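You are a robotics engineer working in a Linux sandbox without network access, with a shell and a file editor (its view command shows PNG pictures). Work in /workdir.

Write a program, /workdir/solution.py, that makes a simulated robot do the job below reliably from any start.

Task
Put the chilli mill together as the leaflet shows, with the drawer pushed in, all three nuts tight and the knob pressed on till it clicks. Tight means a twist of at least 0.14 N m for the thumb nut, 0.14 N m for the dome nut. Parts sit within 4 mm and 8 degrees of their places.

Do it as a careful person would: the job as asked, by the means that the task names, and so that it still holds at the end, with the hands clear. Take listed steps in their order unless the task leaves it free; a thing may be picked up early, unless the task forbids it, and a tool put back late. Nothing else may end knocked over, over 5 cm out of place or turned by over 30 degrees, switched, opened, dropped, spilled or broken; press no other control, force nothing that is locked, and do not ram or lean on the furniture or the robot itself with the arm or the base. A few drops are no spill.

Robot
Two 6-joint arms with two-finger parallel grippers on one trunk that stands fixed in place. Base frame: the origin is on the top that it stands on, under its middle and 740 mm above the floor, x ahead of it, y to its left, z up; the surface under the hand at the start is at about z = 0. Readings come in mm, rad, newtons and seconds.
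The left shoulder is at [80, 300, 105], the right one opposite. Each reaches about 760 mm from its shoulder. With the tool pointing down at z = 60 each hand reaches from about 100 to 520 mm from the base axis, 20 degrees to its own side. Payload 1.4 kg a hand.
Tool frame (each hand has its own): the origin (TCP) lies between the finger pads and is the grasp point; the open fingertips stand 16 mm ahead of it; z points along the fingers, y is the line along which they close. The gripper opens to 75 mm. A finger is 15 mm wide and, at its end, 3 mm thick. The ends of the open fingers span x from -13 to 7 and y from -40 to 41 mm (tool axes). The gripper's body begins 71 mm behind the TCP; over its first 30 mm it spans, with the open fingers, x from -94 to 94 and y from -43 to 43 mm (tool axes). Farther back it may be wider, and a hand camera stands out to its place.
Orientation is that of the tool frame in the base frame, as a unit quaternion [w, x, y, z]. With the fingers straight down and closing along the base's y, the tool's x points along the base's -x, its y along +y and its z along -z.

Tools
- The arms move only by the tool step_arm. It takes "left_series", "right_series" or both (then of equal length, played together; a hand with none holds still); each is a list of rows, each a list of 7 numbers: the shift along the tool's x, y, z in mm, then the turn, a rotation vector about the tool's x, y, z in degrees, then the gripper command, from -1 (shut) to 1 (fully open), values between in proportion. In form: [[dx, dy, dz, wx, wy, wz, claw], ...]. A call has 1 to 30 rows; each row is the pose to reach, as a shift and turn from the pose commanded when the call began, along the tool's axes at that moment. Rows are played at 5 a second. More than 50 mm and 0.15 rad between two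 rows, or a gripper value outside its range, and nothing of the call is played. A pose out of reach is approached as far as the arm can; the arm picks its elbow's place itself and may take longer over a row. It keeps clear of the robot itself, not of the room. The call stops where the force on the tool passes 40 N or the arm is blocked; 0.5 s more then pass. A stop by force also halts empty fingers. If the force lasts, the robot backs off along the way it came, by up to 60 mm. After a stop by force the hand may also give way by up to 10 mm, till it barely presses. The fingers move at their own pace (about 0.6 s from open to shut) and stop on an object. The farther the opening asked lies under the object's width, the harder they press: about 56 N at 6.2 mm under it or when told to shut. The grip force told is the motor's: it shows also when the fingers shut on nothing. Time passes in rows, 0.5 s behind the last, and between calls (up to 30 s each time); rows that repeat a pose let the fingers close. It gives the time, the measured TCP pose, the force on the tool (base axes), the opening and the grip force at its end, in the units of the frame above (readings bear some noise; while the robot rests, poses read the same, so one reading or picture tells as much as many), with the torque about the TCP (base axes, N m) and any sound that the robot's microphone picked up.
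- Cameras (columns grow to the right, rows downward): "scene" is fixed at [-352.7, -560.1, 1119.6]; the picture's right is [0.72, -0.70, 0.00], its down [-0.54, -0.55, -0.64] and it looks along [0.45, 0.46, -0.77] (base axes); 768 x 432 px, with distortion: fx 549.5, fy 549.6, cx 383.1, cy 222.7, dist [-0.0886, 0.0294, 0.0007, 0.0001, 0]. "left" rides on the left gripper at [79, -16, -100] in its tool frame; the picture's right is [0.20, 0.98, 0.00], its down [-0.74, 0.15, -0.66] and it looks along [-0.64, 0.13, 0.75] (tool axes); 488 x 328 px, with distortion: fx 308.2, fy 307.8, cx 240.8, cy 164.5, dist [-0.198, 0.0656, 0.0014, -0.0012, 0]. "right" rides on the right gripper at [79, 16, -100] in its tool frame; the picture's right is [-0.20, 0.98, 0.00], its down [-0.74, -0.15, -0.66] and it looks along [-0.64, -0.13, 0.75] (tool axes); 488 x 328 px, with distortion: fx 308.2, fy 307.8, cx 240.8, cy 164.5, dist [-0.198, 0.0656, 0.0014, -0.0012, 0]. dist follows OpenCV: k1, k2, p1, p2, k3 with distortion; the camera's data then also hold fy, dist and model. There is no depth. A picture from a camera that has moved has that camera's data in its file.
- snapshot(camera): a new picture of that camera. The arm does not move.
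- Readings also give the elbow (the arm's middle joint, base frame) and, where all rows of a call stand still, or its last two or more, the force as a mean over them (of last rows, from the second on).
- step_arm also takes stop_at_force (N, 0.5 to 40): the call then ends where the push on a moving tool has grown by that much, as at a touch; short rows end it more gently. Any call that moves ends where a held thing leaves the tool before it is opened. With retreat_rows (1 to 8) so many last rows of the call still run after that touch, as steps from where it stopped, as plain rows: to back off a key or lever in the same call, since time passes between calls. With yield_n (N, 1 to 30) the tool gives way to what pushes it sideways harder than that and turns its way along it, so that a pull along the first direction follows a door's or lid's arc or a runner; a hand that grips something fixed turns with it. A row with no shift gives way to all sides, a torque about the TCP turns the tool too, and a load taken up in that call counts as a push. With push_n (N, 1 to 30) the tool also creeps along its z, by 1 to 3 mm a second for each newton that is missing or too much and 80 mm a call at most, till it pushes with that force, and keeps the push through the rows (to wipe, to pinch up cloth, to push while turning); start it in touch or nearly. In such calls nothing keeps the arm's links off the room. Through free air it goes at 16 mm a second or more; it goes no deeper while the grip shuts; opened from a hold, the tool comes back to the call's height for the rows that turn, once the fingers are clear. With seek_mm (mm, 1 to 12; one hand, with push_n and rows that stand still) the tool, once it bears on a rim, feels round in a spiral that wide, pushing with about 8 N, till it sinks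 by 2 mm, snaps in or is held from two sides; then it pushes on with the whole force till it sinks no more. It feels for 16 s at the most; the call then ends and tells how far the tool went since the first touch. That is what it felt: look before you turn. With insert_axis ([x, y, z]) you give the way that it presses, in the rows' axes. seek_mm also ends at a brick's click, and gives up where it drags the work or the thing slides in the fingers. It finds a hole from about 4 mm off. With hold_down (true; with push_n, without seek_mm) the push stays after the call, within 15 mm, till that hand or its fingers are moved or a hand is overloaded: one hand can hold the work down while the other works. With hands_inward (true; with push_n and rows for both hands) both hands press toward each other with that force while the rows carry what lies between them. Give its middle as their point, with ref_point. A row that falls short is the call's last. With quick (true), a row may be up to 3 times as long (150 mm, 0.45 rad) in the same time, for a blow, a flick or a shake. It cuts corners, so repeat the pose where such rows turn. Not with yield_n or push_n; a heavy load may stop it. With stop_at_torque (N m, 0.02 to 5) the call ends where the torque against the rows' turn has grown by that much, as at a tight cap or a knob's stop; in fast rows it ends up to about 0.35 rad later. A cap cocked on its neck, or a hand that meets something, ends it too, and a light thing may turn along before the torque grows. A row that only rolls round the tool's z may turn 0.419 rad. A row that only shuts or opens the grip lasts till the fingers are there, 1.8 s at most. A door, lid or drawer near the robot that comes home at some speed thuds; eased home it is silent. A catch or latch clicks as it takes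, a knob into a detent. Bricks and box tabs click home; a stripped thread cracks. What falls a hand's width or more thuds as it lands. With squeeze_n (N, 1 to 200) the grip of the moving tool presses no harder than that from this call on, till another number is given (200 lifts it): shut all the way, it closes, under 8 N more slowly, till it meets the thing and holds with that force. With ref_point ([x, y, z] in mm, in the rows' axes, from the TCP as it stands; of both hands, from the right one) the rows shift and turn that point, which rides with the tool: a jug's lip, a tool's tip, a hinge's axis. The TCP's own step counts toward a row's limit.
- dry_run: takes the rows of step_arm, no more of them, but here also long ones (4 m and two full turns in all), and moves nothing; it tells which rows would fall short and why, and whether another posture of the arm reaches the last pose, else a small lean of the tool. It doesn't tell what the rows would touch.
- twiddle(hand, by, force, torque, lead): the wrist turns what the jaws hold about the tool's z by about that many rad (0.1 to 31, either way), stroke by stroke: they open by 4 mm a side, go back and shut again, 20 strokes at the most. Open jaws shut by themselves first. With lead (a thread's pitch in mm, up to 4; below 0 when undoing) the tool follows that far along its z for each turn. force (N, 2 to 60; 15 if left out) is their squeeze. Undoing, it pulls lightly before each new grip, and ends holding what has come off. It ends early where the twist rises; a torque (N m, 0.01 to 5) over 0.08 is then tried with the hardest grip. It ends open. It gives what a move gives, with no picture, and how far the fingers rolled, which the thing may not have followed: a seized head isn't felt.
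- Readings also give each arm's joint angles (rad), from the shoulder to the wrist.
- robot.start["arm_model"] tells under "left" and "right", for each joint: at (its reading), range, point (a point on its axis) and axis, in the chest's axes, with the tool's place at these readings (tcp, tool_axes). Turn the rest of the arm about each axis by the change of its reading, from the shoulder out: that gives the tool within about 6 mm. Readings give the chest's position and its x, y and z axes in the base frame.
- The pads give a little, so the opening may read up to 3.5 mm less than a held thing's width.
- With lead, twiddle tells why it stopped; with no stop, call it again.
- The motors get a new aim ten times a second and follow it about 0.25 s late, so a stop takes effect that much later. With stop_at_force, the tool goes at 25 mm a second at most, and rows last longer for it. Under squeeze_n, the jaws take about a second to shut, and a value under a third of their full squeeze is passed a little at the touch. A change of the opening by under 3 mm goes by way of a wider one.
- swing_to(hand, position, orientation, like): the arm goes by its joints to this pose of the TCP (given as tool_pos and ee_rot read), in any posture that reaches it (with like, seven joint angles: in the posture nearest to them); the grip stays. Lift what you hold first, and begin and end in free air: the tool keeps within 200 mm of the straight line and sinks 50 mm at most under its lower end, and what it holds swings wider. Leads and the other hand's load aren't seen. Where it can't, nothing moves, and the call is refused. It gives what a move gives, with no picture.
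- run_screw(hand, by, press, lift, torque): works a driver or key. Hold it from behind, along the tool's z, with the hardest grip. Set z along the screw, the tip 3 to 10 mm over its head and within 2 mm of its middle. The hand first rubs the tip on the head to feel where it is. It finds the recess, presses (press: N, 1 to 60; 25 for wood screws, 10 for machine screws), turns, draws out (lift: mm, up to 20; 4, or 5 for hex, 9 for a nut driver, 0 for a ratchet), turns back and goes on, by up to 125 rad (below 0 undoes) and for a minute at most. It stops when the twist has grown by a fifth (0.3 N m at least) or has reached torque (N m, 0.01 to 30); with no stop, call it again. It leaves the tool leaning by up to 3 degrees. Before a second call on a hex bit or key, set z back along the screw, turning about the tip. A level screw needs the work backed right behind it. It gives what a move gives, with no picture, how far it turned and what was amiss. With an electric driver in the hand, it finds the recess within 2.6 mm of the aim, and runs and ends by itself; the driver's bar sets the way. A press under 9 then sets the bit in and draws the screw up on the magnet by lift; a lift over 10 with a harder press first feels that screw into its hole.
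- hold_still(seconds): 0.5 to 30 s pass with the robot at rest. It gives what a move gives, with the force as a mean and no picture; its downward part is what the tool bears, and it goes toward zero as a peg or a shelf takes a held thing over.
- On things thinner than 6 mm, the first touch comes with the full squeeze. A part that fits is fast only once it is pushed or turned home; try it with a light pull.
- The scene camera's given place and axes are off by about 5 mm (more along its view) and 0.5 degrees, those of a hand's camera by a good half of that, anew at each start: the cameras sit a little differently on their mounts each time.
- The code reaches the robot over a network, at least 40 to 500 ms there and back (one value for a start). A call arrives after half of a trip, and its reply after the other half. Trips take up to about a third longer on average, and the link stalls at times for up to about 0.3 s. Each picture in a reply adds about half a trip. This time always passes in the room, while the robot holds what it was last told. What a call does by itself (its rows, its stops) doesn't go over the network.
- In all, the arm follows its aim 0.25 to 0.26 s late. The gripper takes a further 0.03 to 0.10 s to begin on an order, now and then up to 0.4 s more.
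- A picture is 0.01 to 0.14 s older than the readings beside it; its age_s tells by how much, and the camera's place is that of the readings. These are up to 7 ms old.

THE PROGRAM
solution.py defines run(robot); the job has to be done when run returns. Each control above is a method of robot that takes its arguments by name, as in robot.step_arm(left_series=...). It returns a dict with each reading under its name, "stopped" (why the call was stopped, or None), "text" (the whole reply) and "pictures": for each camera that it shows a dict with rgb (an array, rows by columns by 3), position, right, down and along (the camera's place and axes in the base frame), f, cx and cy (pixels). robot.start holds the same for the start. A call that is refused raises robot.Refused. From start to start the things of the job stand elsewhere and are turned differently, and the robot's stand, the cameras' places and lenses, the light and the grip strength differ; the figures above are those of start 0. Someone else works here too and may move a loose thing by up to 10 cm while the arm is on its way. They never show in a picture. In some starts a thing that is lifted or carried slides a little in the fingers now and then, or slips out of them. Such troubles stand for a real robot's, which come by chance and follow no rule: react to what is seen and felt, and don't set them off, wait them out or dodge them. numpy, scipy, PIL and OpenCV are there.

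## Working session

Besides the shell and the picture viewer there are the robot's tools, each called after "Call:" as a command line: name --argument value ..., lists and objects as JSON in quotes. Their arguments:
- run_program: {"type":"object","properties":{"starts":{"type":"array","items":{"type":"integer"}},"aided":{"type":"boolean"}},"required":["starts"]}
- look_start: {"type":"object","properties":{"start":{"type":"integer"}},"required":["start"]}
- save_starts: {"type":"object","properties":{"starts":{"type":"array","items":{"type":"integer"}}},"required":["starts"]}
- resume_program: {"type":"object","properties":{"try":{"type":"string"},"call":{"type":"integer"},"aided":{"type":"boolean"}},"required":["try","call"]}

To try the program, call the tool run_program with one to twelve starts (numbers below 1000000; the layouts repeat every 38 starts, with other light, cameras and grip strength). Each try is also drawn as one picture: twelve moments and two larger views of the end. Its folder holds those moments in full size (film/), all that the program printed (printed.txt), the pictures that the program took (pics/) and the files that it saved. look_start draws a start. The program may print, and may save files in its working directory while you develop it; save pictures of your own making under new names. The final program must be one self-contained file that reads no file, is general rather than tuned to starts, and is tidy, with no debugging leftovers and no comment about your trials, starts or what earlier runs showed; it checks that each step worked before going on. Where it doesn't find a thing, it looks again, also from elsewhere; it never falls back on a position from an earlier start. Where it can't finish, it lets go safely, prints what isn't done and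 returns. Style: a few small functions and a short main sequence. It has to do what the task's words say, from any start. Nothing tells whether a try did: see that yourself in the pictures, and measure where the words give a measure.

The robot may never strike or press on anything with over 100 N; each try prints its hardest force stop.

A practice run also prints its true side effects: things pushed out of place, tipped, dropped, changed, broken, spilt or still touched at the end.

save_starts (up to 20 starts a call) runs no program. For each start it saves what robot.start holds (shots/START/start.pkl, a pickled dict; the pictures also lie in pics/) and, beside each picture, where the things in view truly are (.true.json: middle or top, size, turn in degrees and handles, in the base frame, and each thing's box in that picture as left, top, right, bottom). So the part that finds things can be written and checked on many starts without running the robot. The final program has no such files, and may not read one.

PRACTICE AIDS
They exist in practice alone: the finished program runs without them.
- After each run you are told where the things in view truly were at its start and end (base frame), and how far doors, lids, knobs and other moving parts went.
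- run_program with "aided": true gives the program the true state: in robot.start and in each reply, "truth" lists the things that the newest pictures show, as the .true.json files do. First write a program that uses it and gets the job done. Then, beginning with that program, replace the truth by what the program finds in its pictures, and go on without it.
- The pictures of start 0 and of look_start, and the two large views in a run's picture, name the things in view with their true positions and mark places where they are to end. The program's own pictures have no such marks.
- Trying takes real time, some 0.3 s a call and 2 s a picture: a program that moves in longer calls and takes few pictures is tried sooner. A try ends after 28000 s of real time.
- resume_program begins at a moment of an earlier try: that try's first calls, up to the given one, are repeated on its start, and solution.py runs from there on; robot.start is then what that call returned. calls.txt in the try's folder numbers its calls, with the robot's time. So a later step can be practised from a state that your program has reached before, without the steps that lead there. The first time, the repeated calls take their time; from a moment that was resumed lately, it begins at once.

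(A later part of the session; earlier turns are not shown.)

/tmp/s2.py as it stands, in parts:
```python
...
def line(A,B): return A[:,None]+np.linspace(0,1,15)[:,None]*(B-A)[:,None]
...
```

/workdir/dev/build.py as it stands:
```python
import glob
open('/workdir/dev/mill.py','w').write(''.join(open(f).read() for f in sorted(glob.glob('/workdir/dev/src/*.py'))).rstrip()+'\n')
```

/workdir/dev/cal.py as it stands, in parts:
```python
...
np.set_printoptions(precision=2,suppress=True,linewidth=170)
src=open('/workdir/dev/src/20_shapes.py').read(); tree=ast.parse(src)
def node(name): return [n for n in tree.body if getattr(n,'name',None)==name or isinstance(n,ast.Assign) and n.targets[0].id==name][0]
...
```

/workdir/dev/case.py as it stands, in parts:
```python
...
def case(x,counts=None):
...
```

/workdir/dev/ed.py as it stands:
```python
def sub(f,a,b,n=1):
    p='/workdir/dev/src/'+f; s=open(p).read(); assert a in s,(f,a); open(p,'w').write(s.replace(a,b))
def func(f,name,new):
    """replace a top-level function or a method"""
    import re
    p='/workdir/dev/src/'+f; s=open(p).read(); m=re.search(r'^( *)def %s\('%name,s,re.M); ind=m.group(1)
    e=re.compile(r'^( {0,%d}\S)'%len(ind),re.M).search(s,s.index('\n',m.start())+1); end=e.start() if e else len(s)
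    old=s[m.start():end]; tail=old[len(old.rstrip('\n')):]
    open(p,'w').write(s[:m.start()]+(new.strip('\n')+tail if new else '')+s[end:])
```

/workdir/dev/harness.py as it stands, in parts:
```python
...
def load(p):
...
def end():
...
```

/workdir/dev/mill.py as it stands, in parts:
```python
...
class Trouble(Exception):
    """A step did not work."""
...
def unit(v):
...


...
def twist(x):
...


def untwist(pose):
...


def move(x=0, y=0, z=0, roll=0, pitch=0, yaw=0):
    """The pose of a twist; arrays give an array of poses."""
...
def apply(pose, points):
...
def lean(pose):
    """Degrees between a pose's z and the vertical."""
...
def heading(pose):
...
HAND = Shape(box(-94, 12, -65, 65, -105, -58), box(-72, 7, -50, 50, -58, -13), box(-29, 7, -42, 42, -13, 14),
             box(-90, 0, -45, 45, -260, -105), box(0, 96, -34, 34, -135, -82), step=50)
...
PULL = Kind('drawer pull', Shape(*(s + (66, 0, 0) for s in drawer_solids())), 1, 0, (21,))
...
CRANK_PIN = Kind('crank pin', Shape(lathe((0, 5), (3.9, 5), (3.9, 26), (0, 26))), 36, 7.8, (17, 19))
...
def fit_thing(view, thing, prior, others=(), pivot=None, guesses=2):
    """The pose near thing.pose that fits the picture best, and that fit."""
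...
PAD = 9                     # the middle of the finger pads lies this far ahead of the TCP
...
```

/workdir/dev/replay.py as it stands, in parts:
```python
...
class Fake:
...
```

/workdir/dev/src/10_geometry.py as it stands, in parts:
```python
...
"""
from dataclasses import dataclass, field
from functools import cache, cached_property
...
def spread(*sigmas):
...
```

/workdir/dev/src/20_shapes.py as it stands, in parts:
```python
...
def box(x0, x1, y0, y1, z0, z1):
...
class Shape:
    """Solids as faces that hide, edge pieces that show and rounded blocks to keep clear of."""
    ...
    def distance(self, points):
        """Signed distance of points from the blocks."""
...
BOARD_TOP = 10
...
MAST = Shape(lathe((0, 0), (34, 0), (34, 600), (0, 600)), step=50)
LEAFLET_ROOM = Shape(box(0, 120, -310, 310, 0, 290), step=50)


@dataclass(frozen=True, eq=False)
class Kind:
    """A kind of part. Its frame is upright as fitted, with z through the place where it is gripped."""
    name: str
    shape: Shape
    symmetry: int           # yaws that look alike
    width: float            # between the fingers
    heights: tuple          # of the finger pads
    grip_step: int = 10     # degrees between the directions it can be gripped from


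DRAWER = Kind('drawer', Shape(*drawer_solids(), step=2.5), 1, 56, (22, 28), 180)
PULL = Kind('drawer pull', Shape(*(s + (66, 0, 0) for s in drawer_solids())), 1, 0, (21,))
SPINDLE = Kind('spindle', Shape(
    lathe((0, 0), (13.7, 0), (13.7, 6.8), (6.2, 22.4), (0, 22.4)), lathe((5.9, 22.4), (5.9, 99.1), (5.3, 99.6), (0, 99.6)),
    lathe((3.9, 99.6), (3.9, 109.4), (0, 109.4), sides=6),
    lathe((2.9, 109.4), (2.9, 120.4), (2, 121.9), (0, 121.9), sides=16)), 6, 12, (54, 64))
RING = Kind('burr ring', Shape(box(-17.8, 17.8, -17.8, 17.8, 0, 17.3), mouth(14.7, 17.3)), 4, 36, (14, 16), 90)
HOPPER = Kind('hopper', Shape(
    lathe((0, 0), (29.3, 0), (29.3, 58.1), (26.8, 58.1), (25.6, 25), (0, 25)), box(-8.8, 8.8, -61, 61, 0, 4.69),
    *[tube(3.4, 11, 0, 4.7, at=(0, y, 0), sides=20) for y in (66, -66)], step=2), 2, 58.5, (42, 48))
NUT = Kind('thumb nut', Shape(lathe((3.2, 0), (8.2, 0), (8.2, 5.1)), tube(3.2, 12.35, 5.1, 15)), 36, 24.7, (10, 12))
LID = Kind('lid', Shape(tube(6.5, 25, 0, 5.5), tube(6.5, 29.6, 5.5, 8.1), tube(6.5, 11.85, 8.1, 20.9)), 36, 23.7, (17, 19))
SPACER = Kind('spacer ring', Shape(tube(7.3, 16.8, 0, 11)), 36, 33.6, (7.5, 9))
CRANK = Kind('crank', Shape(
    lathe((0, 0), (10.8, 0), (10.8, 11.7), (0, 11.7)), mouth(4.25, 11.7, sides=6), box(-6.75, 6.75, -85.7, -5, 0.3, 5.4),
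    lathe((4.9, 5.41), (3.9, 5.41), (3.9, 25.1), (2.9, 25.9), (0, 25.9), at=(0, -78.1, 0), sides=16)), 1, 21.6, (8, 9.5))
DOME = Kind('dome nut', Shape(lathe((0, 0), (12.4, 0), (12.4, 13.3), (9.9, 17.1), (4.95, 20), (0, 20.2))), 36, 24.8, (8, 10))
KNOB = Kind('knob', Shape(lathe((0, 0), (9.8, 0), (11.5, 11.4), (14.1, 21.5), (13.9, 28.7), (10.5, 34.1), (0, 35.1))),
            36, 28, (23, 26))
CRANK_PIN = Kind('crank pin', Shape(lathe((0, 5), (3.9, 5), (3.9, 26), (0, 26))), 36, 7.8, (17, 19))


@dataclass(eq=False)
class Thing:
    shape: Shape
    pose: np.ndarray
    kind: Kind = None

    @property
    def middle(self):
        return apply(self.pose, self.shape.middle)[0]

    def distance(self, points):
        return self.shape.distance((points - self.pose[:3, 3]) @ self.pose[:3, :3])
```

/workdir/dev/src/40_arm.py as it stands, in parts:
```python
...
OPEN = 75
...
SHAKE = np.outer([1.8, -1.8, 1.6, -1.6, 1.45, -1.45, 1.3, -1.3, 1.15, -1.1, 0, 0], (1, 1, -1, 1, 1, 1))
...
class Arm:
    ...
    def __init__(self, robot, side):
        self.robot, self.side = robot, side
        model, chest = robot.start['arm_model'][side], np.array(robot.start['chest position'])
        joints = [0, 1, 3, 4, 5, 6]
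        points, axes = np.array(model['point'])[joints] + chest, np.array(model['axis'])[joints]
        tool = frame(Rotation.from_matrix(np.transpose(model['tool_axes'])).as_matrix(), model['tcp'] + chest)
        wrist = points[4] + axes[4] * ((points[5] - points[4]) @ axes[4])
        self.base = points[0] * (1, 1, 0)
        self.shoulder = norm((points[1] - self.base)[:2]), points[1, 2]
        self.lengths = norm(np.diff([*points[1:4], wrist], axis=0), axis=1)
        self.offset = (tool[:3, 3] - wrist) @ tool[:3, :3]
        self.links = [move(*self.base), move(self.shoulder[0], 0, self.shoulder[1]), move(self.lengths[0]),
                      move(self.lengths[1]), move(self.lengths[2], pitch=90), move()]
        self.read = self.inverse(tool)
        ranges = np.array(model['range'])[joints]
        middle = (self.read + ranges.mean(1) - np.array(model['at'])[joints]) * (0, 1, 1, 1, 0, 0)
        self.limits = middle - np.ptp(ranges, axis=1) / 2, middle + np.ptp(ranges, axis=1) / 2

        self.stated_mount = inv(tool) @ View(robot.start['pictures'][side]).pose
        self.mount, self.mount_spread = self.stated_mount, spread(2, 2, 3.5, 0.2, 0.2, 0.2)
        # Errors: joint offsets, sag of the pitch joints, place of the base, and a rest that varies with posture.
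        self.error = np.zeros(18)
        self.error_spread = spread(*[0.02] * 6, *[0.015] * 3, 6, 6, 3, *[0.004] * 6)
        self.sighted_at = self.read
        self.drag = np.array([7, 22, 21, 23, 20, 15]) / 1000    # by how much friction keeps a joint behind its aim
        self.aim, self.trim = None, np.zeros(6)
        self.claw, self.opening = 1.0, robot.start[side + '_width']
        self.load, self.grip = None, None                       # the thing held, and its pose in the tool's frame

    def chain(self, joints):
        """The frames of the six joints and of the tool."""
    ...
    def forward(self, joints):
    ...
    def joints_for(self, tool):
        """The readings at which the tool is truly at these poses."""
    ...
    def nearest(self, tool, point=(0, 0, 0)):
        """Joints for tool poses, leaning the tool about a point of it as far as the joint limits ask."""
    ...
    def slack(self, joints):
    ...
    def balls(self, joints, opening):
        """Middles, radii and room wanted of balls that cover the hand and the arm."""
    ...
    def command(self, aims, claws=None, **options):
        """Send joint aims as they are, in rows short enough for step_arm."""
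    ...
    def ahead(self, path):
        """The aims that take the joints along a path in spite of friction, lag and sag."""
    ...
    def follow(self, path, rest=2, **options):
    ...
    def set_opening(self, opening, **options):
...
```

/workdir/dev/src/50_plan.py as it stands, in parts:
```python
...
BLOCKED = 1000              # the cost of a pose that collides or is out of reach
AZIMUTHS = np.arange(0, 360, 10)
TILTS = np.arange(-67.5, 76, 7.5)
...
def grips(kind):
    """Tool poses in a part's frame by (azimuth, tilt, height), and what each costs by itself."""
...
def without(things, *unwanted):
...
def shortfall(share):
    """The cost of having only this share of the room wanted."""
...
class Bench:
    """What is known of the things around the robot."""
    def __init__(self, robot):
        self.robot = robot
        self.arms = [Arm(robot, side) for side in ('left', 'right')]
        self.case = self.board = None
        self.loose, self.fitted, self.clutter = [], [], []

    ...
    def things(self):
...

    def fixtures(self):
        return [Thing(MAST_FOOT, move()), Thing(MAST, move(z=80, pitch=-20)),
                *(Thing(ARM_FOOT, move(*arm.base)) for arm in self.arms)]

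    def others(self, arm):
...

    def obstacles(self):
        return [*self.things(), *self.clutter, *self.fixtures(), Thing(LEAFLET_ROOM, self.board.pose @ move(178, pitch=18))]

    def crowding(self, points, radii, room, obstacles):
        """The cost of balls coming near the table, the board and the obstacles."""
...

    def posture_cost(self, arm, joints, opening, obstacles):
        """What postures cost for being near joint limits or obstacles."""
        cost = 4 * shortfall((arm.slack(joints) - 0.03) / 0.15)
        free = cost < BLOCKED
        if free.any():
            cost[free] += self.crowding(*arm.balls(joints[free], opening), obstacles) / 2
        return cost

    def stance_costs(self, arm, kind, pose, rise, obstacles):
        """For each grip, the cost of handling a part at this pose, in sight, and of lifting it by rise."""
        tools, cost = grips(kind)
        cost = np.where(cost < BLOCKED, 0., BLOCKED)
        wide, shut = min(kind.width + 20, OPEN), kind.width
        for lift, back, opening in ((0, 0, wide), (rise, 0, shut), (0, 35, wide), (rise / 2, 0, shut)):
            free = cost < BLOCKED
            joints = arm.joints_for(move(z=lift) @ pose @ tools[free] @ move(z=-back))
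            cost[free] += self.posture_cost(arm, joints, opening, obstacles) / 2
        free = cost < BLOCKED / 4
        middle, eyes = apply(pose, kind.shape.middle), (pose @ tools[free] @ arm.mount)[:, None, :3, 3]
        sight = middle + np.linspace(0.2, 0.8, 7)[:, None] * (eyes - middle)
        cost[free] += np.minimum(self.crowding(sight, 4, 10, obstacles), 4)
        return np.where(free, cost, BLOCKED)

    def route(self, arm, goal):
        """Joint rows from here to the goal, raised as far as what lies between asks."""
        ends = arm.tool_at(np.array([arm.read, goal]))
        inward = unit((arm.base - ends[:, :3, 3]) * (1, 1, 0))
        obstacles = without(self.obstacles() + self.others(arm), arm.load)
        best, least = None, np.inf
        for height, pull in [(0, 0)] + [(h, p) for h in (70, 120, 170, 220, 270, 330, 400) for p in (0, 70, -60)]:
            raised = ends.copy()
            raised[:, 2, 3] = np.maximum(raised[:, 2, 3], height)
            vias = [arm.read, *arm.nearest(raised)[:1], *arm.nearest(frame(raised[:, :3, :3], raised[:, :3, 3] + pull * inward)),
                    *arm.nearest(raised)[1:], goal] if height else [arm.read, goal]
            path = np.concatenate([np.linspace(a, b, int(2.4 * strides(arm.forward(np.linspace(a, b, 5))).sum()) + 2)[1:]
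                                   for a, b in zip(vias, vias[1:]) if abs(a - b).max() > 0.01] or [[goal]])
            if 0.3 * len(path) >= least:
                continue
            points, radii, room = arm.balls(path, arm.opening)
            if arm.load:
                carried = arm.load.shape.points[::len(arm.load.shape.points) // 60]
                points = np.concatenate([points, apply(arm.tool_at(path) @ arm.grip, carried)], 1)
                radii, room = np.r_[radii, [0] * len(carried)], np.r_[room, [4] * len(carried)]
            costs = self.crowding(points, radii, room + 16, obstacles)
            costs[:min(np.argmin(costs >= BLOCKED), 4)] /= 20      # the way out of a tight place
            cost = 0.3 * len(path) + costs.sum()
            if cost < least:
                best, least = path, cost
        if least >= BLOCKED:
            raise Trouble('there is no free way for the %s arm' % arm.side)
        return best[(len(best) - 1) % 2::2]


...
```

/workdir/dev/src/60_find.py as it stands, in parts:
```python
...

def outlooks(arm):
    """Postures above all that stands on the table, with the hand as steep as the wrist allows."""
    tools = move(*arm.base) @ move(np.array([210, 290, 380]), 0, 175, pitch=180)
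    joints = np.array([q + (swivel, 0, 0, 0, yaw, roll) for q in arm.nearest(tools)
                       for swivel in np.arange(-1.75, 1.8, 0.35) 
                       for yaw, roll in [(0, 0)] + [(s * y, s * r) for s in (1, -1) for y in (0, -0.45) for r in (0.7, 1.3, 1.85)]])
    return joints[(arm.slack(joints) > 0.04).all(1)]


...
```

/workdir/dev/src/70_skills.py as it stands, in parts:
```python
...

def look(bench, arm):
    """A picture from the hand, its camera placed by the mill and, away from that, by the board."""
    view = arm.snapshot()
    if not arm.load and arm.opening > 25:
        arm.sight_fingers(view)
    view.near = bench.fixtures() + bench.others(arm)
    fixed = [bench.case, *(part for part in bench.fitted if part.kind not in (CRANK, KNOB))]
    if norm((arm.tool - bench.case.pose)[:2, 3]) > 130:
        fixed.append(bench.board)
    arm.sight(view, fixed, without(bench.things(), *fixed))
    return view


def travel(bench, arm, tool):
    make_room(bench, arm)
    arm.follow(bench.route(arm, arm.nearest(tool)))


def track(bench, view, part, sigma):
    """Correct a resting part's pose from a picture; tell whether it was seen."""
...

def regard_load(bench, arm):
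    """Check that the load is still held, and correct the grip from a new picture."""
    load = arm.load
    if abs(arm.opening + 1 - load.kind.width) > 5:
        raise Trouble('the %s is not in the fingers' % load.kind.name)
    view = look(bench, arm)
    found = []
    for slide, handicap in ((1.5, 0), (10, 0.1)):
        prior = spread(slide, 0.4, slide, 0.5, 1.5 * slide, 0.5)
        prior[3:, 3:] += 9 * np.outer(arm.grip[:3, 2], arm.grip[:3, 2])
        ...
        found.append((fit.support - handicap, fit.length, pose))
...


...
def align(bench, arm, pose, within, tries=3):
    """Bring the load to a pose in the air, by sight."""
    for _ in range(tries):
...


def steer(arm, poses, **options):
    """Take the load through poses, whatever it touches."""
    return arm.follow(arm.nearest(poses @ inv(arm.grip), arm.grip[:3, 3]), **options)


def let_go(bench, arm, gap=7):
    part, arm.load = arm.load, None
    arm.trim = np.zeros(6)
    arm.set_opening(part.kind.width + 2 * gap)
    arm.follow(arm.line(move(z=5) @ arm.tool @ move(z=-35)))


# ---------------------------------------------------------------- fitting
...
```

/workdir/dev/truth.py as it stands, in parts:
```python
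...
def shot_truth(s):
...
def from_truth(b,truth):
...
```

```bash
cd /workdir/dev; cp -r src src_015; cat > /tmp/e.py <<'E'
import sys; sys.path.insert(0,'/workdir/dev')
from ed import *
sub('40_arm.py',"""        self.limits = middle - np.ptp(ranges, axis=1) / 2, middle + np.ptp(ranges, axis=1) / 2
""","""        self.limits = middle - np.ptp(ranges, axis=1) / 2, middle + np.ptp(ranges, axis=1) / 2
        self.limits[0][2] = 0.25                                # the elbow stays bent
""")
sub('40_arm.py',"""    @property
    def tool(self):""",'''    def self_gap(self, joints):
        """The room that the hand has left before the robot keeps it off its upper arm or trunk."""
        frames = self.chain(joints)
        hand = apply(frames[6], np.linspace((0, 0, -70), -self.offset, 4))
        x, y, z = np.moveaxis(apply(inv(frames[1]), hand), -1, 0)
        upper = np.hypot(x - np.clip(x, 0, self.lengths[0]), np.hypot(y, z))
        return np.minimum(upper - 134, norm(hand[..., :2], axis=-1) - (100, 100, 110, 120)).min(-1)

    @property
    def tool(self):''')
func('40_arm.py','settle','''
    def settle(self, path):
        """Follow a path through free air and shake the friction out at its end."""
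        aims = list(self.ahead(path))
        for _ in range(2):
            self.command(aims + list(path[-1] + self.trim + SHAKE * self.drag))
            aims, miss = [], norm((self.forward(path[-1]) - self.forward(self.read))[:3, 3])
            if miss < 14:
                self.trim = np.clip(self.trim + 0.4 * (path[-1] - self.read), -0.03, 0.03)
            if miss < 7:
                return
        raise Trouble('the %s arm does not get to its place' % self.side)
''')
func('50_plan.py','posture_cost','''
    def posture_cost(self, arm, joints, opening, obstacles):
        """What postures cost for being near joint limits or obstacles."""
        cost = 4 * shortfall((arm.slack(joints) - 0.03) / 0.15) + 0.5 * np.maximum(-arm.self_gap(joints), 0)
        free = cost < BLOCKED
        if free.any():
            cost[free] += self.crowding(*arm.balls(joints[free], opening), obstacles) / 2
        return cost
''')
func('50_plan.py','stance_costs','''
    def stance_costs(self, kind, pose, rise, obstacles, so_far=0):
        """By (arm, azimuth, tilt, height), so_far plus the cost of handling a part at a pose and lifting it by rise."""
        tools, own = grips(kind)
        costs = np.where(own < BLOCKED, np.zeros((2, 1, 1, 1)) + so_far, BLOCKED)
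        wide, shut = min(kind.width + 20, OPEN), kind.width
        for arm, cost in zip(self.arms, costs):
            for lift, back, opening in ((0, 0, wide), (rise, 0, shut), (0, 35, wide), (rise / 2, 0, shut)):
                free = cost < TOO_DEAR
                if free.any():
                    joints = arm.joints_for(move(z=lift) @ pose @ tools[free] @ move(z=-back))
                    cost[free] += self.posture_cost(arm, joints, opening, obstacles + self.busy(arm)) / 2
            free = cost < TOO_DEAR
            middle, eyes = apply(pose, kind.shape.middle), (pose @ tools[free] @ arm.mount)[:, None, :3, 3]
            sight = middle + np.linspace(0.2, 0.8, 7)[:, None] * (eyes - middle)
            cost[free] += np.minimum(self.crowding(sight, 4, 10, obstacles), 4)
        return np.where(costs < TOO_DEAR, costs, BLOCKED)
''')
sub('50_plan.py',"AZIMUTHS = np","TOO_DEAR = 100\nAZIMUTHS = np")
sub('50_plan.py',"""    def obstacles(self):""",'''    def busy(self, arm):
        """The other arm, if it holds something and so cannot make room."""
        return self.others(arm) if any(other.load for other in self.arms if other is not arm) else []

    def obstacles(self):''')
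sub('50_plan.py',"""            cost = 0.3 * len(path) + costs.sum()
""","""            cost = 0.3 * len(path) + costs.sum() + 0.2 * np.maximum(-arm.self_gap(path), 0).sum()
""")
s=open('/workdir/dev/src/50_plan.py').read()
s=s[:s.index('@dataclass\nclass Carry')]+'''@dataclass
class Carry:
    """One way to take a part from where it lies to a goal."""
    cost: float
    arm: Arm
    tool: np.ndarray        # the grip, in the part's frame
    goal: np.ndarray
    final: bool = True      # or the goal is a stopover


def cheapest(costs):
    return np.unravel_index(costs.argmin(), costs.shape)


def resting(shape, pose, level=BOARD_TOP):
    """Poses moved up or down till the shape stands on a level."""
    return move(z=level - apply(pose, shape.faces[:, 0])[..., 2].min(-1)) @ pose


def free_places(bench, part, count=4):
    """Places on the board with room for a part, near it and the mill but apart from each other."""
    x, y = np.meshgrid(np.arange(-110, 111, 20), np.arange(-320, 321, 20))
    places = apply(bench.board.pose, np.c_[x.ravel(), y.ravel(), np.full(x.size, 25)])
    lane = Thing(DRAWER_LANE, bench.case.pose)
    room = np.min([thing.distance(places) for thing in (lane, *without(bench.obstacles(), part))], 0)
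    room = np.minimum(room, np.minimum(160 - abs(x), 380 - abs(y)).ravel() + 15) - part.shape.radius
    worth = np.minimum(room, 60) - 0.08 * sum(norm(places - thing.middle, axis=1) for thing in (part, bench.case))
    found = []
    while len(found) < count and (room > 18).any():
        found.append(places[np.argmax(np.where(room > 18, worth, -np.inf))])
        room[norm(places - found[-1], axis=1) < 110] = 0
    return found


def stopovers(bench, part, leans):
    """Poses in which a part may be let go on the board, each with the pose that it then rests in."""
    up = part.pose[2, :3]
    hinge = unit(np.cross(up, (0, 0, 1))) if lean(part.pose) > 1 else np.array([1, 0, 0])
    for place in free_places(bench, part):
        for angle in leans:
            for yaw in range(0, 360, 30):
                held = move(*place, yaw=yaw) @ twist([0, 0, 0, *angle * hinge]) @ move(*-part.shape.middle)
                upright = move(*place, yaw=yaw) @ move(*-part.shape.middle)
                yield resting(part.shape, held), resting(part.shape, upright if angle <= part.kind.tipping else held)


def plan(bench, part, goal, rise, aside=False):
    """The cheapest carry that brings a part to a goal or, failing that, to where it can be gripped better."""
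    kind, obstacles = part.kind, without(bench.obstacles(), part)
    tools, own = grips(kind)
    turns = np.arange(0, len(AZIMUTHS), len(AZIMUTHS) // kind.symmetry)
    there = bench.stance_costs(kind, goal, rise, obstacles)
    there = np.array([np.roll(there, -turn, 1) for turn in turns])
    here = bench.stance_costs(kind, part.pose, 30, obstacles, own)
    for failed in part.failed:
        here += 6 * (norm(untwist(inv(tools) @ failed)[..., 3:], axis=-1) < 25)
    turn, side, *grip = cheapest(here + there)
    best = Carry(BLOCKED if aside else (here + there).min(), bench.arms[side], tools[tuple(grip)],
                 goal @ move(yaw=AZIMUTHS[turns[turn]]))
    for leans, fee in (([0], 5), ([0.8 * kind.tipping, 90], 12)):
        if best.cost < fee + 1 or leans[0] and lean(part.pose) < 40:
            break
        for held, rest in stopovers(bench, part, leans):
            first = bench.stance_costs(kind, held, 30, obstacles, here)
            if first.min() + fee < min(best.cost, TOO_DEAR):
                second = bench.stance_costs(kind, rest, 30, obstacles, own + there.min(0)).min()
                cost = fee + first.min() + min(second, 60 + lean(rest) / 5)
                if cost < best.cost:
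                    side, *grip = cheapest(first)
                    best = Carry(cost, bench.arms[side], tools[tuple(grip)], held, False)
    if best.cost >= BLOCKED:
        raise Trouble('no grip on the %s leads to its place' % kind.name)
    return best


'''
open('/workdir/dev/src/50_plan.py','w').write(s)
sub('20_shapes.py',"LEAFLET_ROOM =","DRAWER_LANE = Shape(box(-200, -50, -48, 48, 12, 60), step=50)\nLEAFLET_ROOM =")
sub('20_shapes.py',"    grip_step: int = 10 ","    tipping: float          # the lean from which it still falls back upright\n    grip_step: int = 10 ")
for a,b in (("(22, 28), 180)","(22, 28), 50, 180)"),("1, 0, (21,))","1, 0, (21,), 0)"),("(54, 64))","(54, 64), 10)"),("(14, 16), 90)","(14, 16), 55, 90)"),("(42, 48))","(42, 48), 40)"),("(10, 12))","(10, 12), 38)"),("23.7, (17, 19))","23.7, (17, 19), 70)"),("(7.5, 9))","(7.5, 9), 65)"),("(8, 9.5))","(8, 9.5), 45)"),("(8, 10))","(8, 10), 50)"),("(23, 26))","(23, 26), 20)"),("7.8, (17, 19))","7.8, (17, 19), 0)")):
    sub('20_shapes.py',a,b)
sub('20_shapes.py',"    kind: Kind = None\n","    kind: Kind = None\n    failed: list = field(default_factory=list)      # grips that did not work\n")
E
python /tmp/e.py; python build.py; cat > /tmp/p.py <<'E'
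import sys; sys.path.insert(0,'/workdir/dev')
from replay import *
import pickle,time
ST=[(DRAWER,(-94,0,21.5),20),(SPINDLE,(0,0,66),26),(RING,(0,0,72.3),129),(HOPPER,(0,0,79.8),122),(NUT,(0,66,84.3),27),(NUT,(0,-66,84.3),27),(LID,(0,0,132.4),68),(SPACER,(0,0,153.3),48),(CRANK,(0,0,164.3),37),(DOME,(0,0,176),25),(KNOB,(0,-78.1,169.7),34)]
for s in map(int,sys.argv[1:]):
    b=Bench(Fake(pickle.load(open(f'/workdir/shots/{s}/start.pkl','rb')))); from_truth(b,shot_truth(s)); out=[]; t=time.time()
    for kind,seat,rise in ST:
        ps=[p for p in b.loose if p.kind is kind]; G=b.case.pose@move(*seat)
        if not ps: out.append('-'); b.fitted.append(Thing(kind.shape,G,kind)); continue
        p=ps[0]; txt=kind.name[:3]
        try:
            for k in range(3):
                c=plan(b,p,G,rise); txt+=' %s%.0f/%d'%(c.arm.side[0],c.cost,180-lean(c.tool))
                if c.final: break
                txt+='>%d'%lean(c.goal); p.pose=c.goal if lean(c.goal)>kind.tipping else resting(p.shape,move(*c.goal[:3,3],yaw=heading(c.goal)))
        except Trouble: txt+=' XXX'
        if not(c.final and c.cost<3): out.append(txt)
        b.loose.remove(p); p.pose=G if kind is not DRAWER else G@move(64); b.fitted.append(p)
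    print(s,'%.0fs'%(time.time()-t),' | '.join(out),flush=True)
E
export OPENBLAS_NUM_THREADS=1; python /tmp/p.py $(seq 0 18) > /tmp/p1 & python /tmp/p.py $(seq 19 37) > /tmp/p2; wait; cat /tmp/p1 /tmp/p2
```

```text
Traceback (most recent call last):
  File "/tmp/p.py", line 13, in <module>
    c=plan(b,p,G,rise); txt+=' %s%.0f/%d'%(c.arm.side[0],c.cost,180-lean(c.tool))
  File "/workdir/dev/mill.py", line 1004, in plan
    return best_carry(bench, part.kind, part.pose, goal, rise, without(bench.obstacles(), part))
           ^^^^^^^^^^
NameError: name 'best_carry' is not defined
Traceback (most recent call last):
  File "/tmp/p.py", line 13, in <module>
    c=plan(b,p,G,rise); txt+=' %s%.0f/%d'%(c.arm.side[0],c.cost,180-lean(c.tool))
  File "/workdir/dev/mill.py", line 1004, in plan
    return best_carry(bench, part.kind, part.pose, goal, rise, without(bench.obstacles(), part))
           ^^^^^^^^^^
NameError: name 'best_carry' is not defined
```

```bash
cd /workdir/dev; cat > src/70_handle.py <<'E'
# ---------------------------------------------------------------- handling

def regard_load(bench, arm):
    """Check that the load is still held, and correct the grip from a new picture."""
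    load = arm.load
    if abs(arm.opening + 1 - load.kind.width) > 5:
        raise Trouble('the %s is not in the fingers' % load.kind.name)
    view, others = look(bench, arm), without(bench.things(), load)
    pad = arm.tool @ move(z=PAD)
    down = unit(-pad[2, :3] * (1, 0, 1))
    slips = [(1.5, 0, move())] + [(5, 0.1 + slide / 600 + abs(swing) / 900, move(*slide * down, pitch=swing))
                                  for swing in (0, 20, -20, 45, -45) for slide in (0, 10, 20, 30)]
    best = 0.25
    for play, handicap, slip in slips:
        prior = spread(play, 0.4, play, 0.5, 1.5 * play, 0.5)
        prior[3:, 3:] += 9 * np.outer(load.pose[2, :3] @ pad[:3, :3], load.pose[2, :3] @ pad[:3, :3])
        pose, fit = fit_thing(view, Thing(load.shape, pad @ slip @ inv(pad) @ load.pose, load.kind), prior, others, pad)
        if fit.support - handicap > best and fit.length > 60:
            best, arm.grip = fit.support - handicap, inv(arm.tool) @ pose
        if best > 0.42:
            break
    load.pose = arm.tool @ arm.grip


def check_grip(bench, carry):
    """Make sure that the load sits in the fingers about as planned."""
    arm = carry.arm
    regard_load(bench, arm)
    slip = untwist(move(z=-PAD) @ arm.grip @ carry.tool @ move(z=PAD))
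    if norm(slip[:3]) > 7 or norm(slip[3:]) > 16:
        raise Trouble('the %s has slid in the fingers' % arm.load.kind.name)


def approach(bench, part, carry):
    """Bring the open hand before a part; tell whether that lies as it was planned for."""
    arm, expected = carry.arm, part.pose
    arm.set_opening(part.kind.width + 26)
    travel(bench, arm, move(z=15) @ part.pose @ carry.tool @ move(z=-40))
    if not track(bench, look(bench, arm), part, 5):
        bench.forget(part)
        return False
    change = untwist(inv(expected) @ part.pose)
    return norm(change[:3]) < 12 and norm(change[3:]) < 15


def take(bench, part, carry):
    arm = carry.arm
    part.failed.append(carry.tool)
    for _ in range(4):
        arm.settle(arm.line(part.pose @ carry.tool))
        track(bench, look(bench, arm), part, 2)
        off = untwist(inv(part.pose @ carry.tool) @ arm.tool)
        if norm(off[:3]) < 2.5:
            break
    arm.set_opening(0, squeeze_n=200)
    arm.load, arm.grip = part, inv(carry.tool @ twist(off * (1, 0, 1, 0, 1, 0)))
    arm.follow(arm.line(move(z=30) @ arm.tool))
    check_grip(bench, carry)


def align(bench, arm, pose, within):
    """Bring the load to a pose in the air, by sight."""
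    for _ in range(4):
        arm.settle(arm.line(pose @ inv(arm.grip), 70))
        regard_load(bench, arm)
        miss = norm((arm.load.pose - pose)[:3, 3] * (1, 1, 0.4))
        if miss < within:
            return
    if miss > within + 2:
        raise Trouble('the %s cannot be lined up' % arm.load.kind.name)


def steer(arm, poses, **options):
    """Take the load through poses, whatever it touches."""
    return arm.follow(arm.nearest(poses @ inv(arm.grip), arm.grip[:3, 3]), **options)


def let_go(arm):
    arm.load, arm.trim = None, np.zeros(6)
    arm.set_opening(arm.opening + 15)
    arm.follow(arm.line(move(z=5) @ arm.tool @ move(z=-35)))


def set_down(bench, arm, pose):
    """Put the load on the board, and see how it comes to rest."""
    part = arm.load
    travel(bench, arm, move(z=25) @ pose @ inv(arm.grip))
    regard_load(bench, arm)
    align(bench, arm, move(z=6) @ pose, 2)
    steer(arm, move(z=np.array([4, 2, 0, -1, -1.5])) @ pose)
    let_go(arm)
    if not track(bench, look(bench, arm), part, 4):
        bench.forget(part)


def put_by(bench, arm):
    """Set the load down wherever the grip that the hand has allows."""
    part = arm.load
    poses = np.array([held for held, _ in stopovers(bench, part, (0, 0.8 * part.kind.tipping, 90))])
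    costs = bench.posture_cost(arm, arm.joints_for(poses @ inv(arm.grip)), OPEN, without(bench.obstacles(), part))
    set_down(bench, arm, poses[np.argmin(costs + lean(poses) / 3 + norm((poses - part.pose)[:, :3, 3], axis=1) / 100)])


def fetch(bench, kind, goal, rise):
    """Pick up a part with a grip that suits its goal, gripping it anew on the way if need be."""
    for _ in range(7):
        part, carry = min(((part, plan(bench, part, goal, rise)) for part in locate(bench, kind)), key=lambda o: o[1].cost)
        if carry.cost >= BLOCKED:
            raise Trouble('no grip on the %s leads to its place' % kind.name)
        if approach(bench, part, carry):
            take(bench, part, carry)
            if carry.final:
                return carry
            set_down(bench, carry.arm, carry.goal)
            part.failed.clear()
    raise Trouble('the %s cannot be picked up' % kind.name)


def recover(bench):
    """After a mishap, get both hands empty and clear."""
    for arm in bench.arms:
        part = arm.load
        if part in bench.loose and abs(arm.opening + 1 - part.kind.width) < 5:
            if norm((part.pose - bench.case.pose)[:2, 3]) < 20 and any(p.kind is SPINDLE for p in bench.fitted):
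                arm.follow(arm.line(move(z=max(bench.case.pose[2, 3] + 200 - part.pose[2, 3], 0)) @ arm.tool, 40))
            with suppress(Trouble):
                put_by(bench, arm)
        if arm.load in bench.loose:
            bench.forget(arm.load)
        if arm.load or bench.crowding(*arm.balls(arm.read, arm.opening), bench.things()) >= BLOCKED:
            let_go(arm)


E
cat > src/80_fit.py <<'E'
# ---------------------------------------------------------------- fitting

@dataclass
class Gate:
    """A height over its seat at which a part may catch, and how it is wobbled to get past."""
    height: float
    radius: float = 0
    tilt: float = 0
    turn: float = 0
    depth: float = 6        # how far it can go on below


@dataclass
class Seat:
    """Where a kind of part belongs in the case's frame, and what lies on its way there."""
    kind: Kind
    place: tuple
    gates: tuple = ()
    proud: float = 0        # how high it rests before it is screwed or pressed home
    hover: float = 5


def wobble(gate, above, vigour):
    """Poses over the seat that come down on a gate and circle there, low side first."""
    fall = np.arange(above, 2, -3)[1:]
    row = np.arange(-len(fall), 30)
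    angle = row * np.pi / (5 if gate.tilt else 3)
    swell = np.interp(row, (2, 6, 20, 28), (0, 0.6, 1, 0)) * vigour
    tilt = gate.tilt * np.interp(row, (2, 5, 18, 27), (0, 1, 1, 0))
    z = np.r_[fall, np.interp(range(30), (0, 4, 22, 29), (1, -3.5, -4, -gate.depth - 1))]
    return move(gate.radius * swell * np.cos(angle), gate.radius * swell * np.sin(angle), gate.height + z,
                -tilt * np.sin(angle), tilt * np.cos(angle), gate.turn * swell * np.sin(row * np.pi / 7))


def work_down(bench, arm, goal, seat):
    """Lower the load onto its seat through one gate after the other."""
    def height():
        return (inv(goal) @ arm.load.pose)[2, 3]

    for gate in seat.gates:
        first = gate is seat.gates[0]
        if not gate.radius:
            align(bench, arm, goal @ move(z=gate.height + 6), 2)
            continue
        for attempt in range(7):
            if height() < gate.height - 3:
                break
            if attempt == 6:
                raise Trouble('the %s does not go down' % seat.kind.name)
            if attempt or first or height() > gate.height + 12:
                align(bench, arm, goal @ move(z=gate.height + (seat.hover if first else 4)), 1)
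            steer(arm, goal @ wobble(gate, height() - gate.height, 1 + 0.2 * attempt))
            regard_load(bench, arm)


def bring(bench, seat, goal):
    """Fetch a part and lower it onto its seat; the hand still holds it."""
    rise = seat.gates[0].height + seat.hover + 10
    carry = fetch(bench, seat.kind, goal, rise)
    travel(bench, carry.arm, carry.goal @ move(z=rise) @ inv(carry.arm.grip))
    check_grip(bench, carry)
    work_down(bench, carry.arm, carry.goal, seat)
    return carry


def release(bench, carry, proud=0):
    """Let go of a part on its seat, and check that it stays there."""
    part = carry.arm.load
    let_go(carry.arm)
    part.pose = carry.goal @ move(z=proud)
    if not track(bench, look(bench, carry.arm), part, 2):
        bench.forget(part)
        raise Trouble('the %s is not seen on its seat' % part.kind.name)
    off = untwist(inv(carry.goal @ move(z=proud)) @ part.pose)
    if norm(off[:3]) > 3.5 or norm(off[3:5]) > 6:
        raise Trouble('the %s is not on its seat' % part.kind.name)
    bench.loose.remove(part)
    bench.fitted.append(part)
    if part.kind is not CRANK:
        part.pose = carry.goal @ move(z=proud)
    return part


def fit_part(bench, seat):
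    return release(bench, bring(bench, seat, bench.case.pose @ move(*seat.place)), seat.proud)


def clear_lane(bench):
    """Set aside what stands in the drawer's way."""
    lane = Thing(DRAWER_LANE, bench.case.pose)
    for part in list(bench.loose):
        if part.kind is not DRAWER and lane.distance(apply(part.pose, part.shape.points)).min() < 0:
            carry = plan(bench, part, bench.case.pose @ move(z=170), 20, aside=True)
            if carry.cost >= BLOCKED or not approach(bench, part, carry):
                raise Trouble("the %s is in the drawer's way" % part.kind.name)
            take(bench, part, carry)
            set_down(bench, carry.arm, carry.goal)


def slide_in(bench, arm, home):
    """Set the drawer's rear end on the ledge, put one corner into the case and then the other."""
    rear = move(65)
    mouth = home @ move(-25)
    for side in (-1, 1, -1, 1):
        row = np.arange(30)
        x = np.interp(row, (0, 3, 9, 17, 22, 29), (-14, -12, -1, 3, 10, 28))
        y = np.interp(row, (9, 16, 20, 26), (-6, 4, 4, 0)) * side
        z = np.interp(row, (0, 4, 20, 29), (4, -2.5, -2, 0.5))
        yaw = np.interp(row, (15, 22), (-11, 0)) * side + np.interp(row, (19, 22, 29), (0, 2.5, 0)) * (-1) ** row
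        poses = mouth @ move(x, y, z, yaw=yaw) @ move(pitch=np.interp(row, (16, 24), (3, 0))) @ inv(rear)
        align(bench, arm, poses[0], 1.5)
        steer(arm, poses)
        regard_load(bench, arm)
        if (inv(mouth) @ arm.load.pose @ rear)[0, 3] > 15:
            return
    raise Trouble('the drawer does not go in')


def push_home(bench, drawer, home):
    """Push the drawer in by its pull with shut fingers."""
    start, end = (pose @ move(-66) for pose in (drawer.pose @ move(-3), home @ move(8)))
    (tools, costs), obstacles = grips(PULL), without(bench.obstacles(), drawer)
    for pose in (start, end):
        costs = bench.stance_costs(PULL, pose, 0, obstacles, costs)
    side, *grip = cheapest(costs)
    arm, tool = bench.arms[side], tools[tuple(grip)]
    arm.set_opening(0)
    travel(bench, arm, move(z=30) @ start @ tool)
    look(bench, arm)
    arm.settle(arm.line(start @ tool))
    arm.follow(arm.line(end @ move(4) @ tool, 25))
    arm.follow(arm.line(move(z=10) @ end @ move(-20) @ tool))


def fit_drawer(bench, seat):
    home = bench.case.pose @ move(*seat.place)
    drawer = locate(bench, DRAWER)[0]
    if norm((inv(home) @ drawer.pose)[:3, 3] - (-35, 0, 0)) > 45 or abs((drawer.pose - home)[2, 3]) > 7:
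        clear_lane(bench)
        carry = fetch(bench, DRAWER, home @ move(-64), 20)
        arm, drawer = carry.arm, carry.arm.load
        travel(bench, arm, home @ move(-108, 0, 20) @ inv(arm.grip))
        check_grip(bench, carry)
        slide_in(bench, arm, home)
        let_go(arm)
        track(bench, look(bench, arm), drawer, 3)
    push_home(bench, drawer, home)
    drawer.pose = home
    if not track(bench, close_look(bench, apply(home, np.array([[-45, 0, 22]]))[0]), drawer, 3):
        bench.forget(drawer)
        raise Trouble('the drawer is not seen in the case')
    if (inv(home) @ drawer.pose)[0, 3] < -2.5:
        raise Trouble('the drawer is not pushed in')
    drawer.pose = home
    bench.loose.remove(drawer)
    bench.fitted.append(drawer)


def best_stroke(bench, kind, pose, obstacles):
    """The arm and the tool poses, in the nut's frame, of the longest clockwise turn that there is room for."""
    tools, own = grips(kind)
    costs = bench.stance_costs(kind, pose, 0, obstacles, 1.5 * own) + BLOCKED * np.array([bool(arm.load) for arm in bench.arms])[:, None, None, None]
    worst = np.maximum.accumulate([np.roll(costs, steps, 1) for steps in range(19)])
    steps, side, *grip = cheapest(worst + 80 / (np.arange(19) + 0.01)[:, None, None, None, None])
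    if worst[(steps, side, *grip)] >= BLOCKED or steps < 3:
        raise Trouble('there is no room to turn the %s' % kind.name)
    return bench.arms[side], move(yaw=-np.linspace(0, 10 * steps, steps // 2 + 2)) @ tools[tuple(grip)]


def stroke(arm, turn, width):
    """Open, swing back, grip lightly and turn along these joint rows."""
    back = turn[np.argmin(norm(turn - arm.read, axis=1))::-1]
    aims = arm.ahead(np.concatenate([[arm.read], back, [turn[0]] * 4, turn[1:]]))
    claws = np.where(np.arange(len(aims)) < len(back) + 3, 2 * (width + 9) / OPEN - 1, -1)
    return arm.command(aims, claws, squeeze_n=14, quick=True)


def nut_height(bench, arm, nut, goal):
    """How far over its seat a new picture shows the nut."""
    bench.fitted.remove(nut)
    view = look(bench, arm)
    pose, fit = fit_thing(view, nut, spread(1, 1, 1.5, 0.5, 0.5, 1), bench.things())
    bench.fitted.append(nut)
    if fit.support > 0.3:
        nut.pose = goal @ move(z=(inv(goal) @ pose)[2, 3])
    return (inv(goal) @ nut.pose)[2, 3]


def screw_down(bench, nut, goal):
    """Run a nut down in light, quick strokes, then tighten it till two slow ones in a row meet the torque."""
    arm, tools = best_stroke(bench, nut.kind, goal, without(bench.obstacles(), nut))
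    height, width = (inv(goal) @ nut.pose)[2, 3], nut.kind.width
    arm.set_opening(width + 14)
    travel(bench, arm, goal @ move(z=height + 15) @ tools[0] @ move(z=-25))
    look(bench, arm)
    arm.settle(arm.line(goal @ move(z=height) @ tools[0]))
    for count in range(60):
        reply = stroke(arm, arm.nearest(goal @ move(z=height - 0.3) @ tools), width)
        if count % 2 or height < 2.5 or reply['stopped']:
            height = nut_height(bench, arm, nut, goal)
        if height < 1.2 or abs(arm.opening + 1 - width) > 5:
            break
    angles = np.arange(2, min((len(tools) - 2) * 20, 110), 3.0)
    tight = 0
    for _ in range(16):
        pose = goal @ move(z=max(height - 0.3, 0))
        turn = arm.nearest(pose @ tools)
        arm.set_opening(width + 10)
        arm.follow(turn[np.argmin(norm(turn - arm.read, axis=1))::-1])
        height = nut_height(bench, arm, nut, goal)
        arm.settle(arm.line(pose @ tools[0]))
        arm.set_opening(0, squeeze_n=200)
        if abs(arm.opening + 1 - width) > 5:
            break
        reply = arm.follow(arm.nearest(pose @ move(yaw=-angles) @ tools[0]), stop_at_torque=0.25)
        tight = tight + 1 if reply['stopped'] and abs(arm.opening + 1 - width) < 5 else 0
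        if tight == 2:
            break
    let_go(arm)
    if tight < 2 or nut_height(bench, arm, nut, goal) > 2.5:
        raise Trouble('the %s does not get tight' % nut.kind.name)


def fitted_at(bench, seat):
    """The part on a seat, fitted now if it is not there yet."""
    place = bench.case.pose @ move(*seat.place)
    there = [part for part in bench.fitted if part.kind is seat.kind and norm((part.pose - place)[:3, 3]) < 15]
    return there[0] if there else fit_part(bench, seat)


def fit_thumb_nut(bench, seat):
    screw_down(bench, fitted_at(bench, seat), bench.case.pose @ move(*seat.place))


def crank_pin(bench):
    """The crank, and the pose of its pin's foot."""
    crank = next(part for part in bench.fitted if part.kind is CRANK)
    return crank, move(*bench.case.pose[:2, 3], crank.pose[2, 3], yaw=heading(crank.pose)) @ move(y=-78.1)


def fit_dome_nut(bench, seat):
    """The spindle turns freely, so the right hand holds the crank while the left one screws."""
    nut, goal = fitted_at(bench, seat), bench.case.pose @ move(*seat.place)
    (crank, pin), (tools, own), holder = crank_pin(bench), grips(CRANK_PIN), bench.arms[1]
    turning = [Thing(HAND, goal @ move(z=20, yaw=yaw) @ move(pitch=150)) for yaw in (-20, -90)]
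    costs = bench.stance_costs(CRANK_PIN, pin, 20, without(bench.obstacles(), crank) + turning, own)[1]
    if costs.min() >= BLOCKED:
        raise Trouble('the crank cannot be held')
    tool = tools[cheapest(costs)]
    holder.set_opening(30)
    travel(bench, holder, move(z=15) @ pin @ tool @ move(z=-30))
    track(bench, look(bench, holder), crank, 4)
    holder.settle(holder.line(crank_pin(bench)[1] @ tool))
    holder.set_opening(0, squeeze_n=200)
    holder.load, holder.grip = crank, inv(holder.tool) @ crank.pose
    if abs(holder.opening + 1 - CRANK_PIN.width) > 4:
        raise Trouble('the crank cannot be held')
    screw_down(bench, nut, goal)
    let_go(holder)
    track(bench, look(bench, holder), crank, 4)


def press(arm, force):
    """Press the load straight down with a force, then ease off."""
    here = arm.read
    strain = arm.strain(here, arm.load.pose[:3, 3], (0, 0, -force))
    reply = arm.command(here + arm.trim + np.outer([0.3, 0.6, 0.8, 1, 1], strain + arm.drag * np.clip(strain / 0.01, -1, 1)))
    arm.command([(arm.aim if arm.aim is not None else here) / 2 + arm.read / 2, arm.read + arm.trim])
    return reply


def fit_knob(bench, seat):
    carry = bring(bench, seat, crank_pin(bench)[1] @ move(z=5.4))
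    for force in (5, 10, 15, 20, 25, 30):
        reply = press(carry.arm, force)
        regard_load(bench, carry.arm)
        if 'click' in reply['text']:
            return release(bench, carry)
    raise Trouble('the knob does not click')


E
cat > src/90_main.py <<'E'
# ---------------------------------------------------------------- the job

STEPS = (
    (fit_drawer, Seat(DRAWER, (-30, 0, 21.5))),
    (fit_part, Seat(SPINDLE, (0, 0, 66), (Gate(6.3, 2.5, 6),), hover=12)),
    (fit_part, Seat(RING, (0, 0, 72.3), (Gate(116), Gate(7.2, 2.5, 6, depth=7)))),
    (fit_part, Seat(HOPPER, (0, 0, 79.8), (Gate(109), Gate(18.5, 4.5, depth=19)))),
    (fit_thumb_nut, Seat(NUT, (0, 66, 84.3), (Gate(13.7, 3.5),), proud=7)),
    (fit_thumb_nut, Seat(NUT, (0, -66, 84.3), (Gate(13.7, 3.5),), proud=7)),
    (fit_part, Seat(LID, (0, 0, 132.4), (Gate(55.5, 2, depth=18), Gate(33, 3, depth=20), Gate(5.5, 3, 2, depth=5)))),
    (fit_part, Seat(SPACER, (0, 0, 153.3), (Gate(34.6, 2, depth=18), Gate(12.3, 3, depth=13)))),
    (fit_part, Seat(CRANK, (0, 0, 164.3), (Gate(23.6, 3, depth=10), Gate(11.1, 2.5, 2, 12, 11)))),
    (fit_dome_nut, Seat(DOME, (0, 0, 176), (Gate(11.9, 3.5),), proud=7)),
    (fit_knob, Seat(KNOB, (0, -78.1, 169.7), (Gate(20.5, 3.5, depth=12),))),
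)


def persist(bench, step, *arguments):
    """Do a step, starting it anew after each mishap."""
    for tries_left in range(5, -1, -1):
        try:
            return step(bench, *arguments)
        except Trouble as trouble:
            print('%s; %s' % (trouble, 'trying again' if tries_left else 'giving up'))
            recover(bench)
    raise Trouble('a step failed too often')
E
git mv 2>/dev/null; rm src/70_skills.py
cat > /tmp/e.py <<'E'
import sys; sys.path.insert(0,'/workdir/dev')
from ed import *
sub('10_geometry.py',"from dataclasses","from contextlib import suppress\nfrom dataclasses")
sub('50_plan.py',"""    if best.cost >= BLOCKED:
        raise Trouble('no grip on the %s leads to its place' % kind.name)
    return best""","    return best")
sub('50_plan.py',"self.loose, self.fitted, self.clutter = [], [], []","self.loose, self.fitted, self.clutter, self.lost = [], [], [], []")
sub('50_plan.py',"    def fixtures(self):",'''    def forget(self, part):
        """A part is not where it was thought to be."""
        self.loose.remove(part)
        self.lost.append(part)

    def fixtures(self):''')
old=open('/workdir/dev/src_015/70_skills.py').read()
look=old[old.index('def look('):old.index('def regard_load')]
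look=look.replace("""    arm.follow(bench.route(arm, arm.nearest(tool)))
""","""    arm.trim = np.zeros(6)
    stopped = arm.follow(bench.route(arm, arm.nearest(tool)))['stopped']
    if stopped:
        raise Trouble('the %s arm was stopped on its way' % arm.side)
""")
sub('60_find.py',"def outlooks(arm):",look+'''def close_look(bench, point, used=()):
    """A picture of a point from near by, if possible from another side than the views used so far."""
    azimuth, tilt = np.meshgrid(np.arange(0, 360, 20), (-15, 0, 15, 30))
    tools = move(*point, yaw=azimuth.ravel()) @ move(pitch=180 - tilt.ravel()) @ move(z=np.array([[-75], [-120]]))
    tools, obstacles, costs = tools.reshape(-1, 4, 4), bench.obstacles(), []
    for arm in bench.arms:
        joints, rays = arm.joints_for(tools), (tools @ arm.mount)[:, :3, 3] - point
        cost = bench.posture_cost(arm, joints, OPEN, obstacles) + 0.5 * abs(joints - arm.read).max(1) + norm(rays, axis=1) / 40
        solid = [thing for thing in obstacles if thing.distance(point) > 3]
        cost += np.minimum(bench.crowding(point + np.linspace(0.15, 0.8, 8)[:, None] * rays[:, None], 4, 10, solid), 10)
        cost += sum(6 * np.maximum(unit(rays) @ unit(view.pose[:3, 3] - point) - 0.5, 0) for view in used)
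        costs.append(cost + 4 * abs(unit(rays)[:, 2] - 0.7) + BLOCKED * bool(arm.load))
    side, best = cheapest(np.array(costs))
    if costs[side][best] >= BLOCKED:
        raise Trouble('a place cannot be looked at')
    arm = bench.arms[side]
    arm.set_opening(OPEN)
    travel(bench, arm, tools[best])
    return look(bench, arm)


def outlooks(arm):''')
E
python /tmp/e.py; python build.py; sed -i 's/        except Trouble: txt/                if c.cost>=BLOCKED: raise Trouble\n        except Trouble: txt/; s/if c.final: break/if c.final and c.cost<BLOCKED: break/' /tmp/p.py
export OPENBLAS_NUM_THREADS=1; python /tmp/p.py $(seq 0 18) > /tmp/p1 & python /tmp/p.py $(seq 19 37) > /tmp/p2; wait; cat /tmp/p1 /tmp/p2
```

```text
0 3s - | -
1 4s -
2 4s 
3 7s 
4 6s 
5 9s -
6 6s 
7 5s 
8 5s 
9 4s 
10 5s 
11 11s 
12 3s dra l4/7 | -
13 6s dom l1000/30>0 XXX
14 7s 
15 4s 
16 9s 
17 9s dra l4/7 | kno r57/67
18 7s 
19 4s 
20 6s 
21 6s - | cra l5/22
22 8s thu l1000/45>0 XXX | -
23 5s 
24 4s 
25 8s 
26 4s 
27 4s -
28 4s bur l1001/37>0 XXX | cra l1000/30>0 XXX
29 4s 
30 7s dra l5/7
31 8s thu r15/22 | dom l1000/37>0 XXX
32 7s 
33 4s dra l4/7
34 7s bur l6/30
35 4s kno l30/67
36 5s dra l4/7
37 9s 
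```

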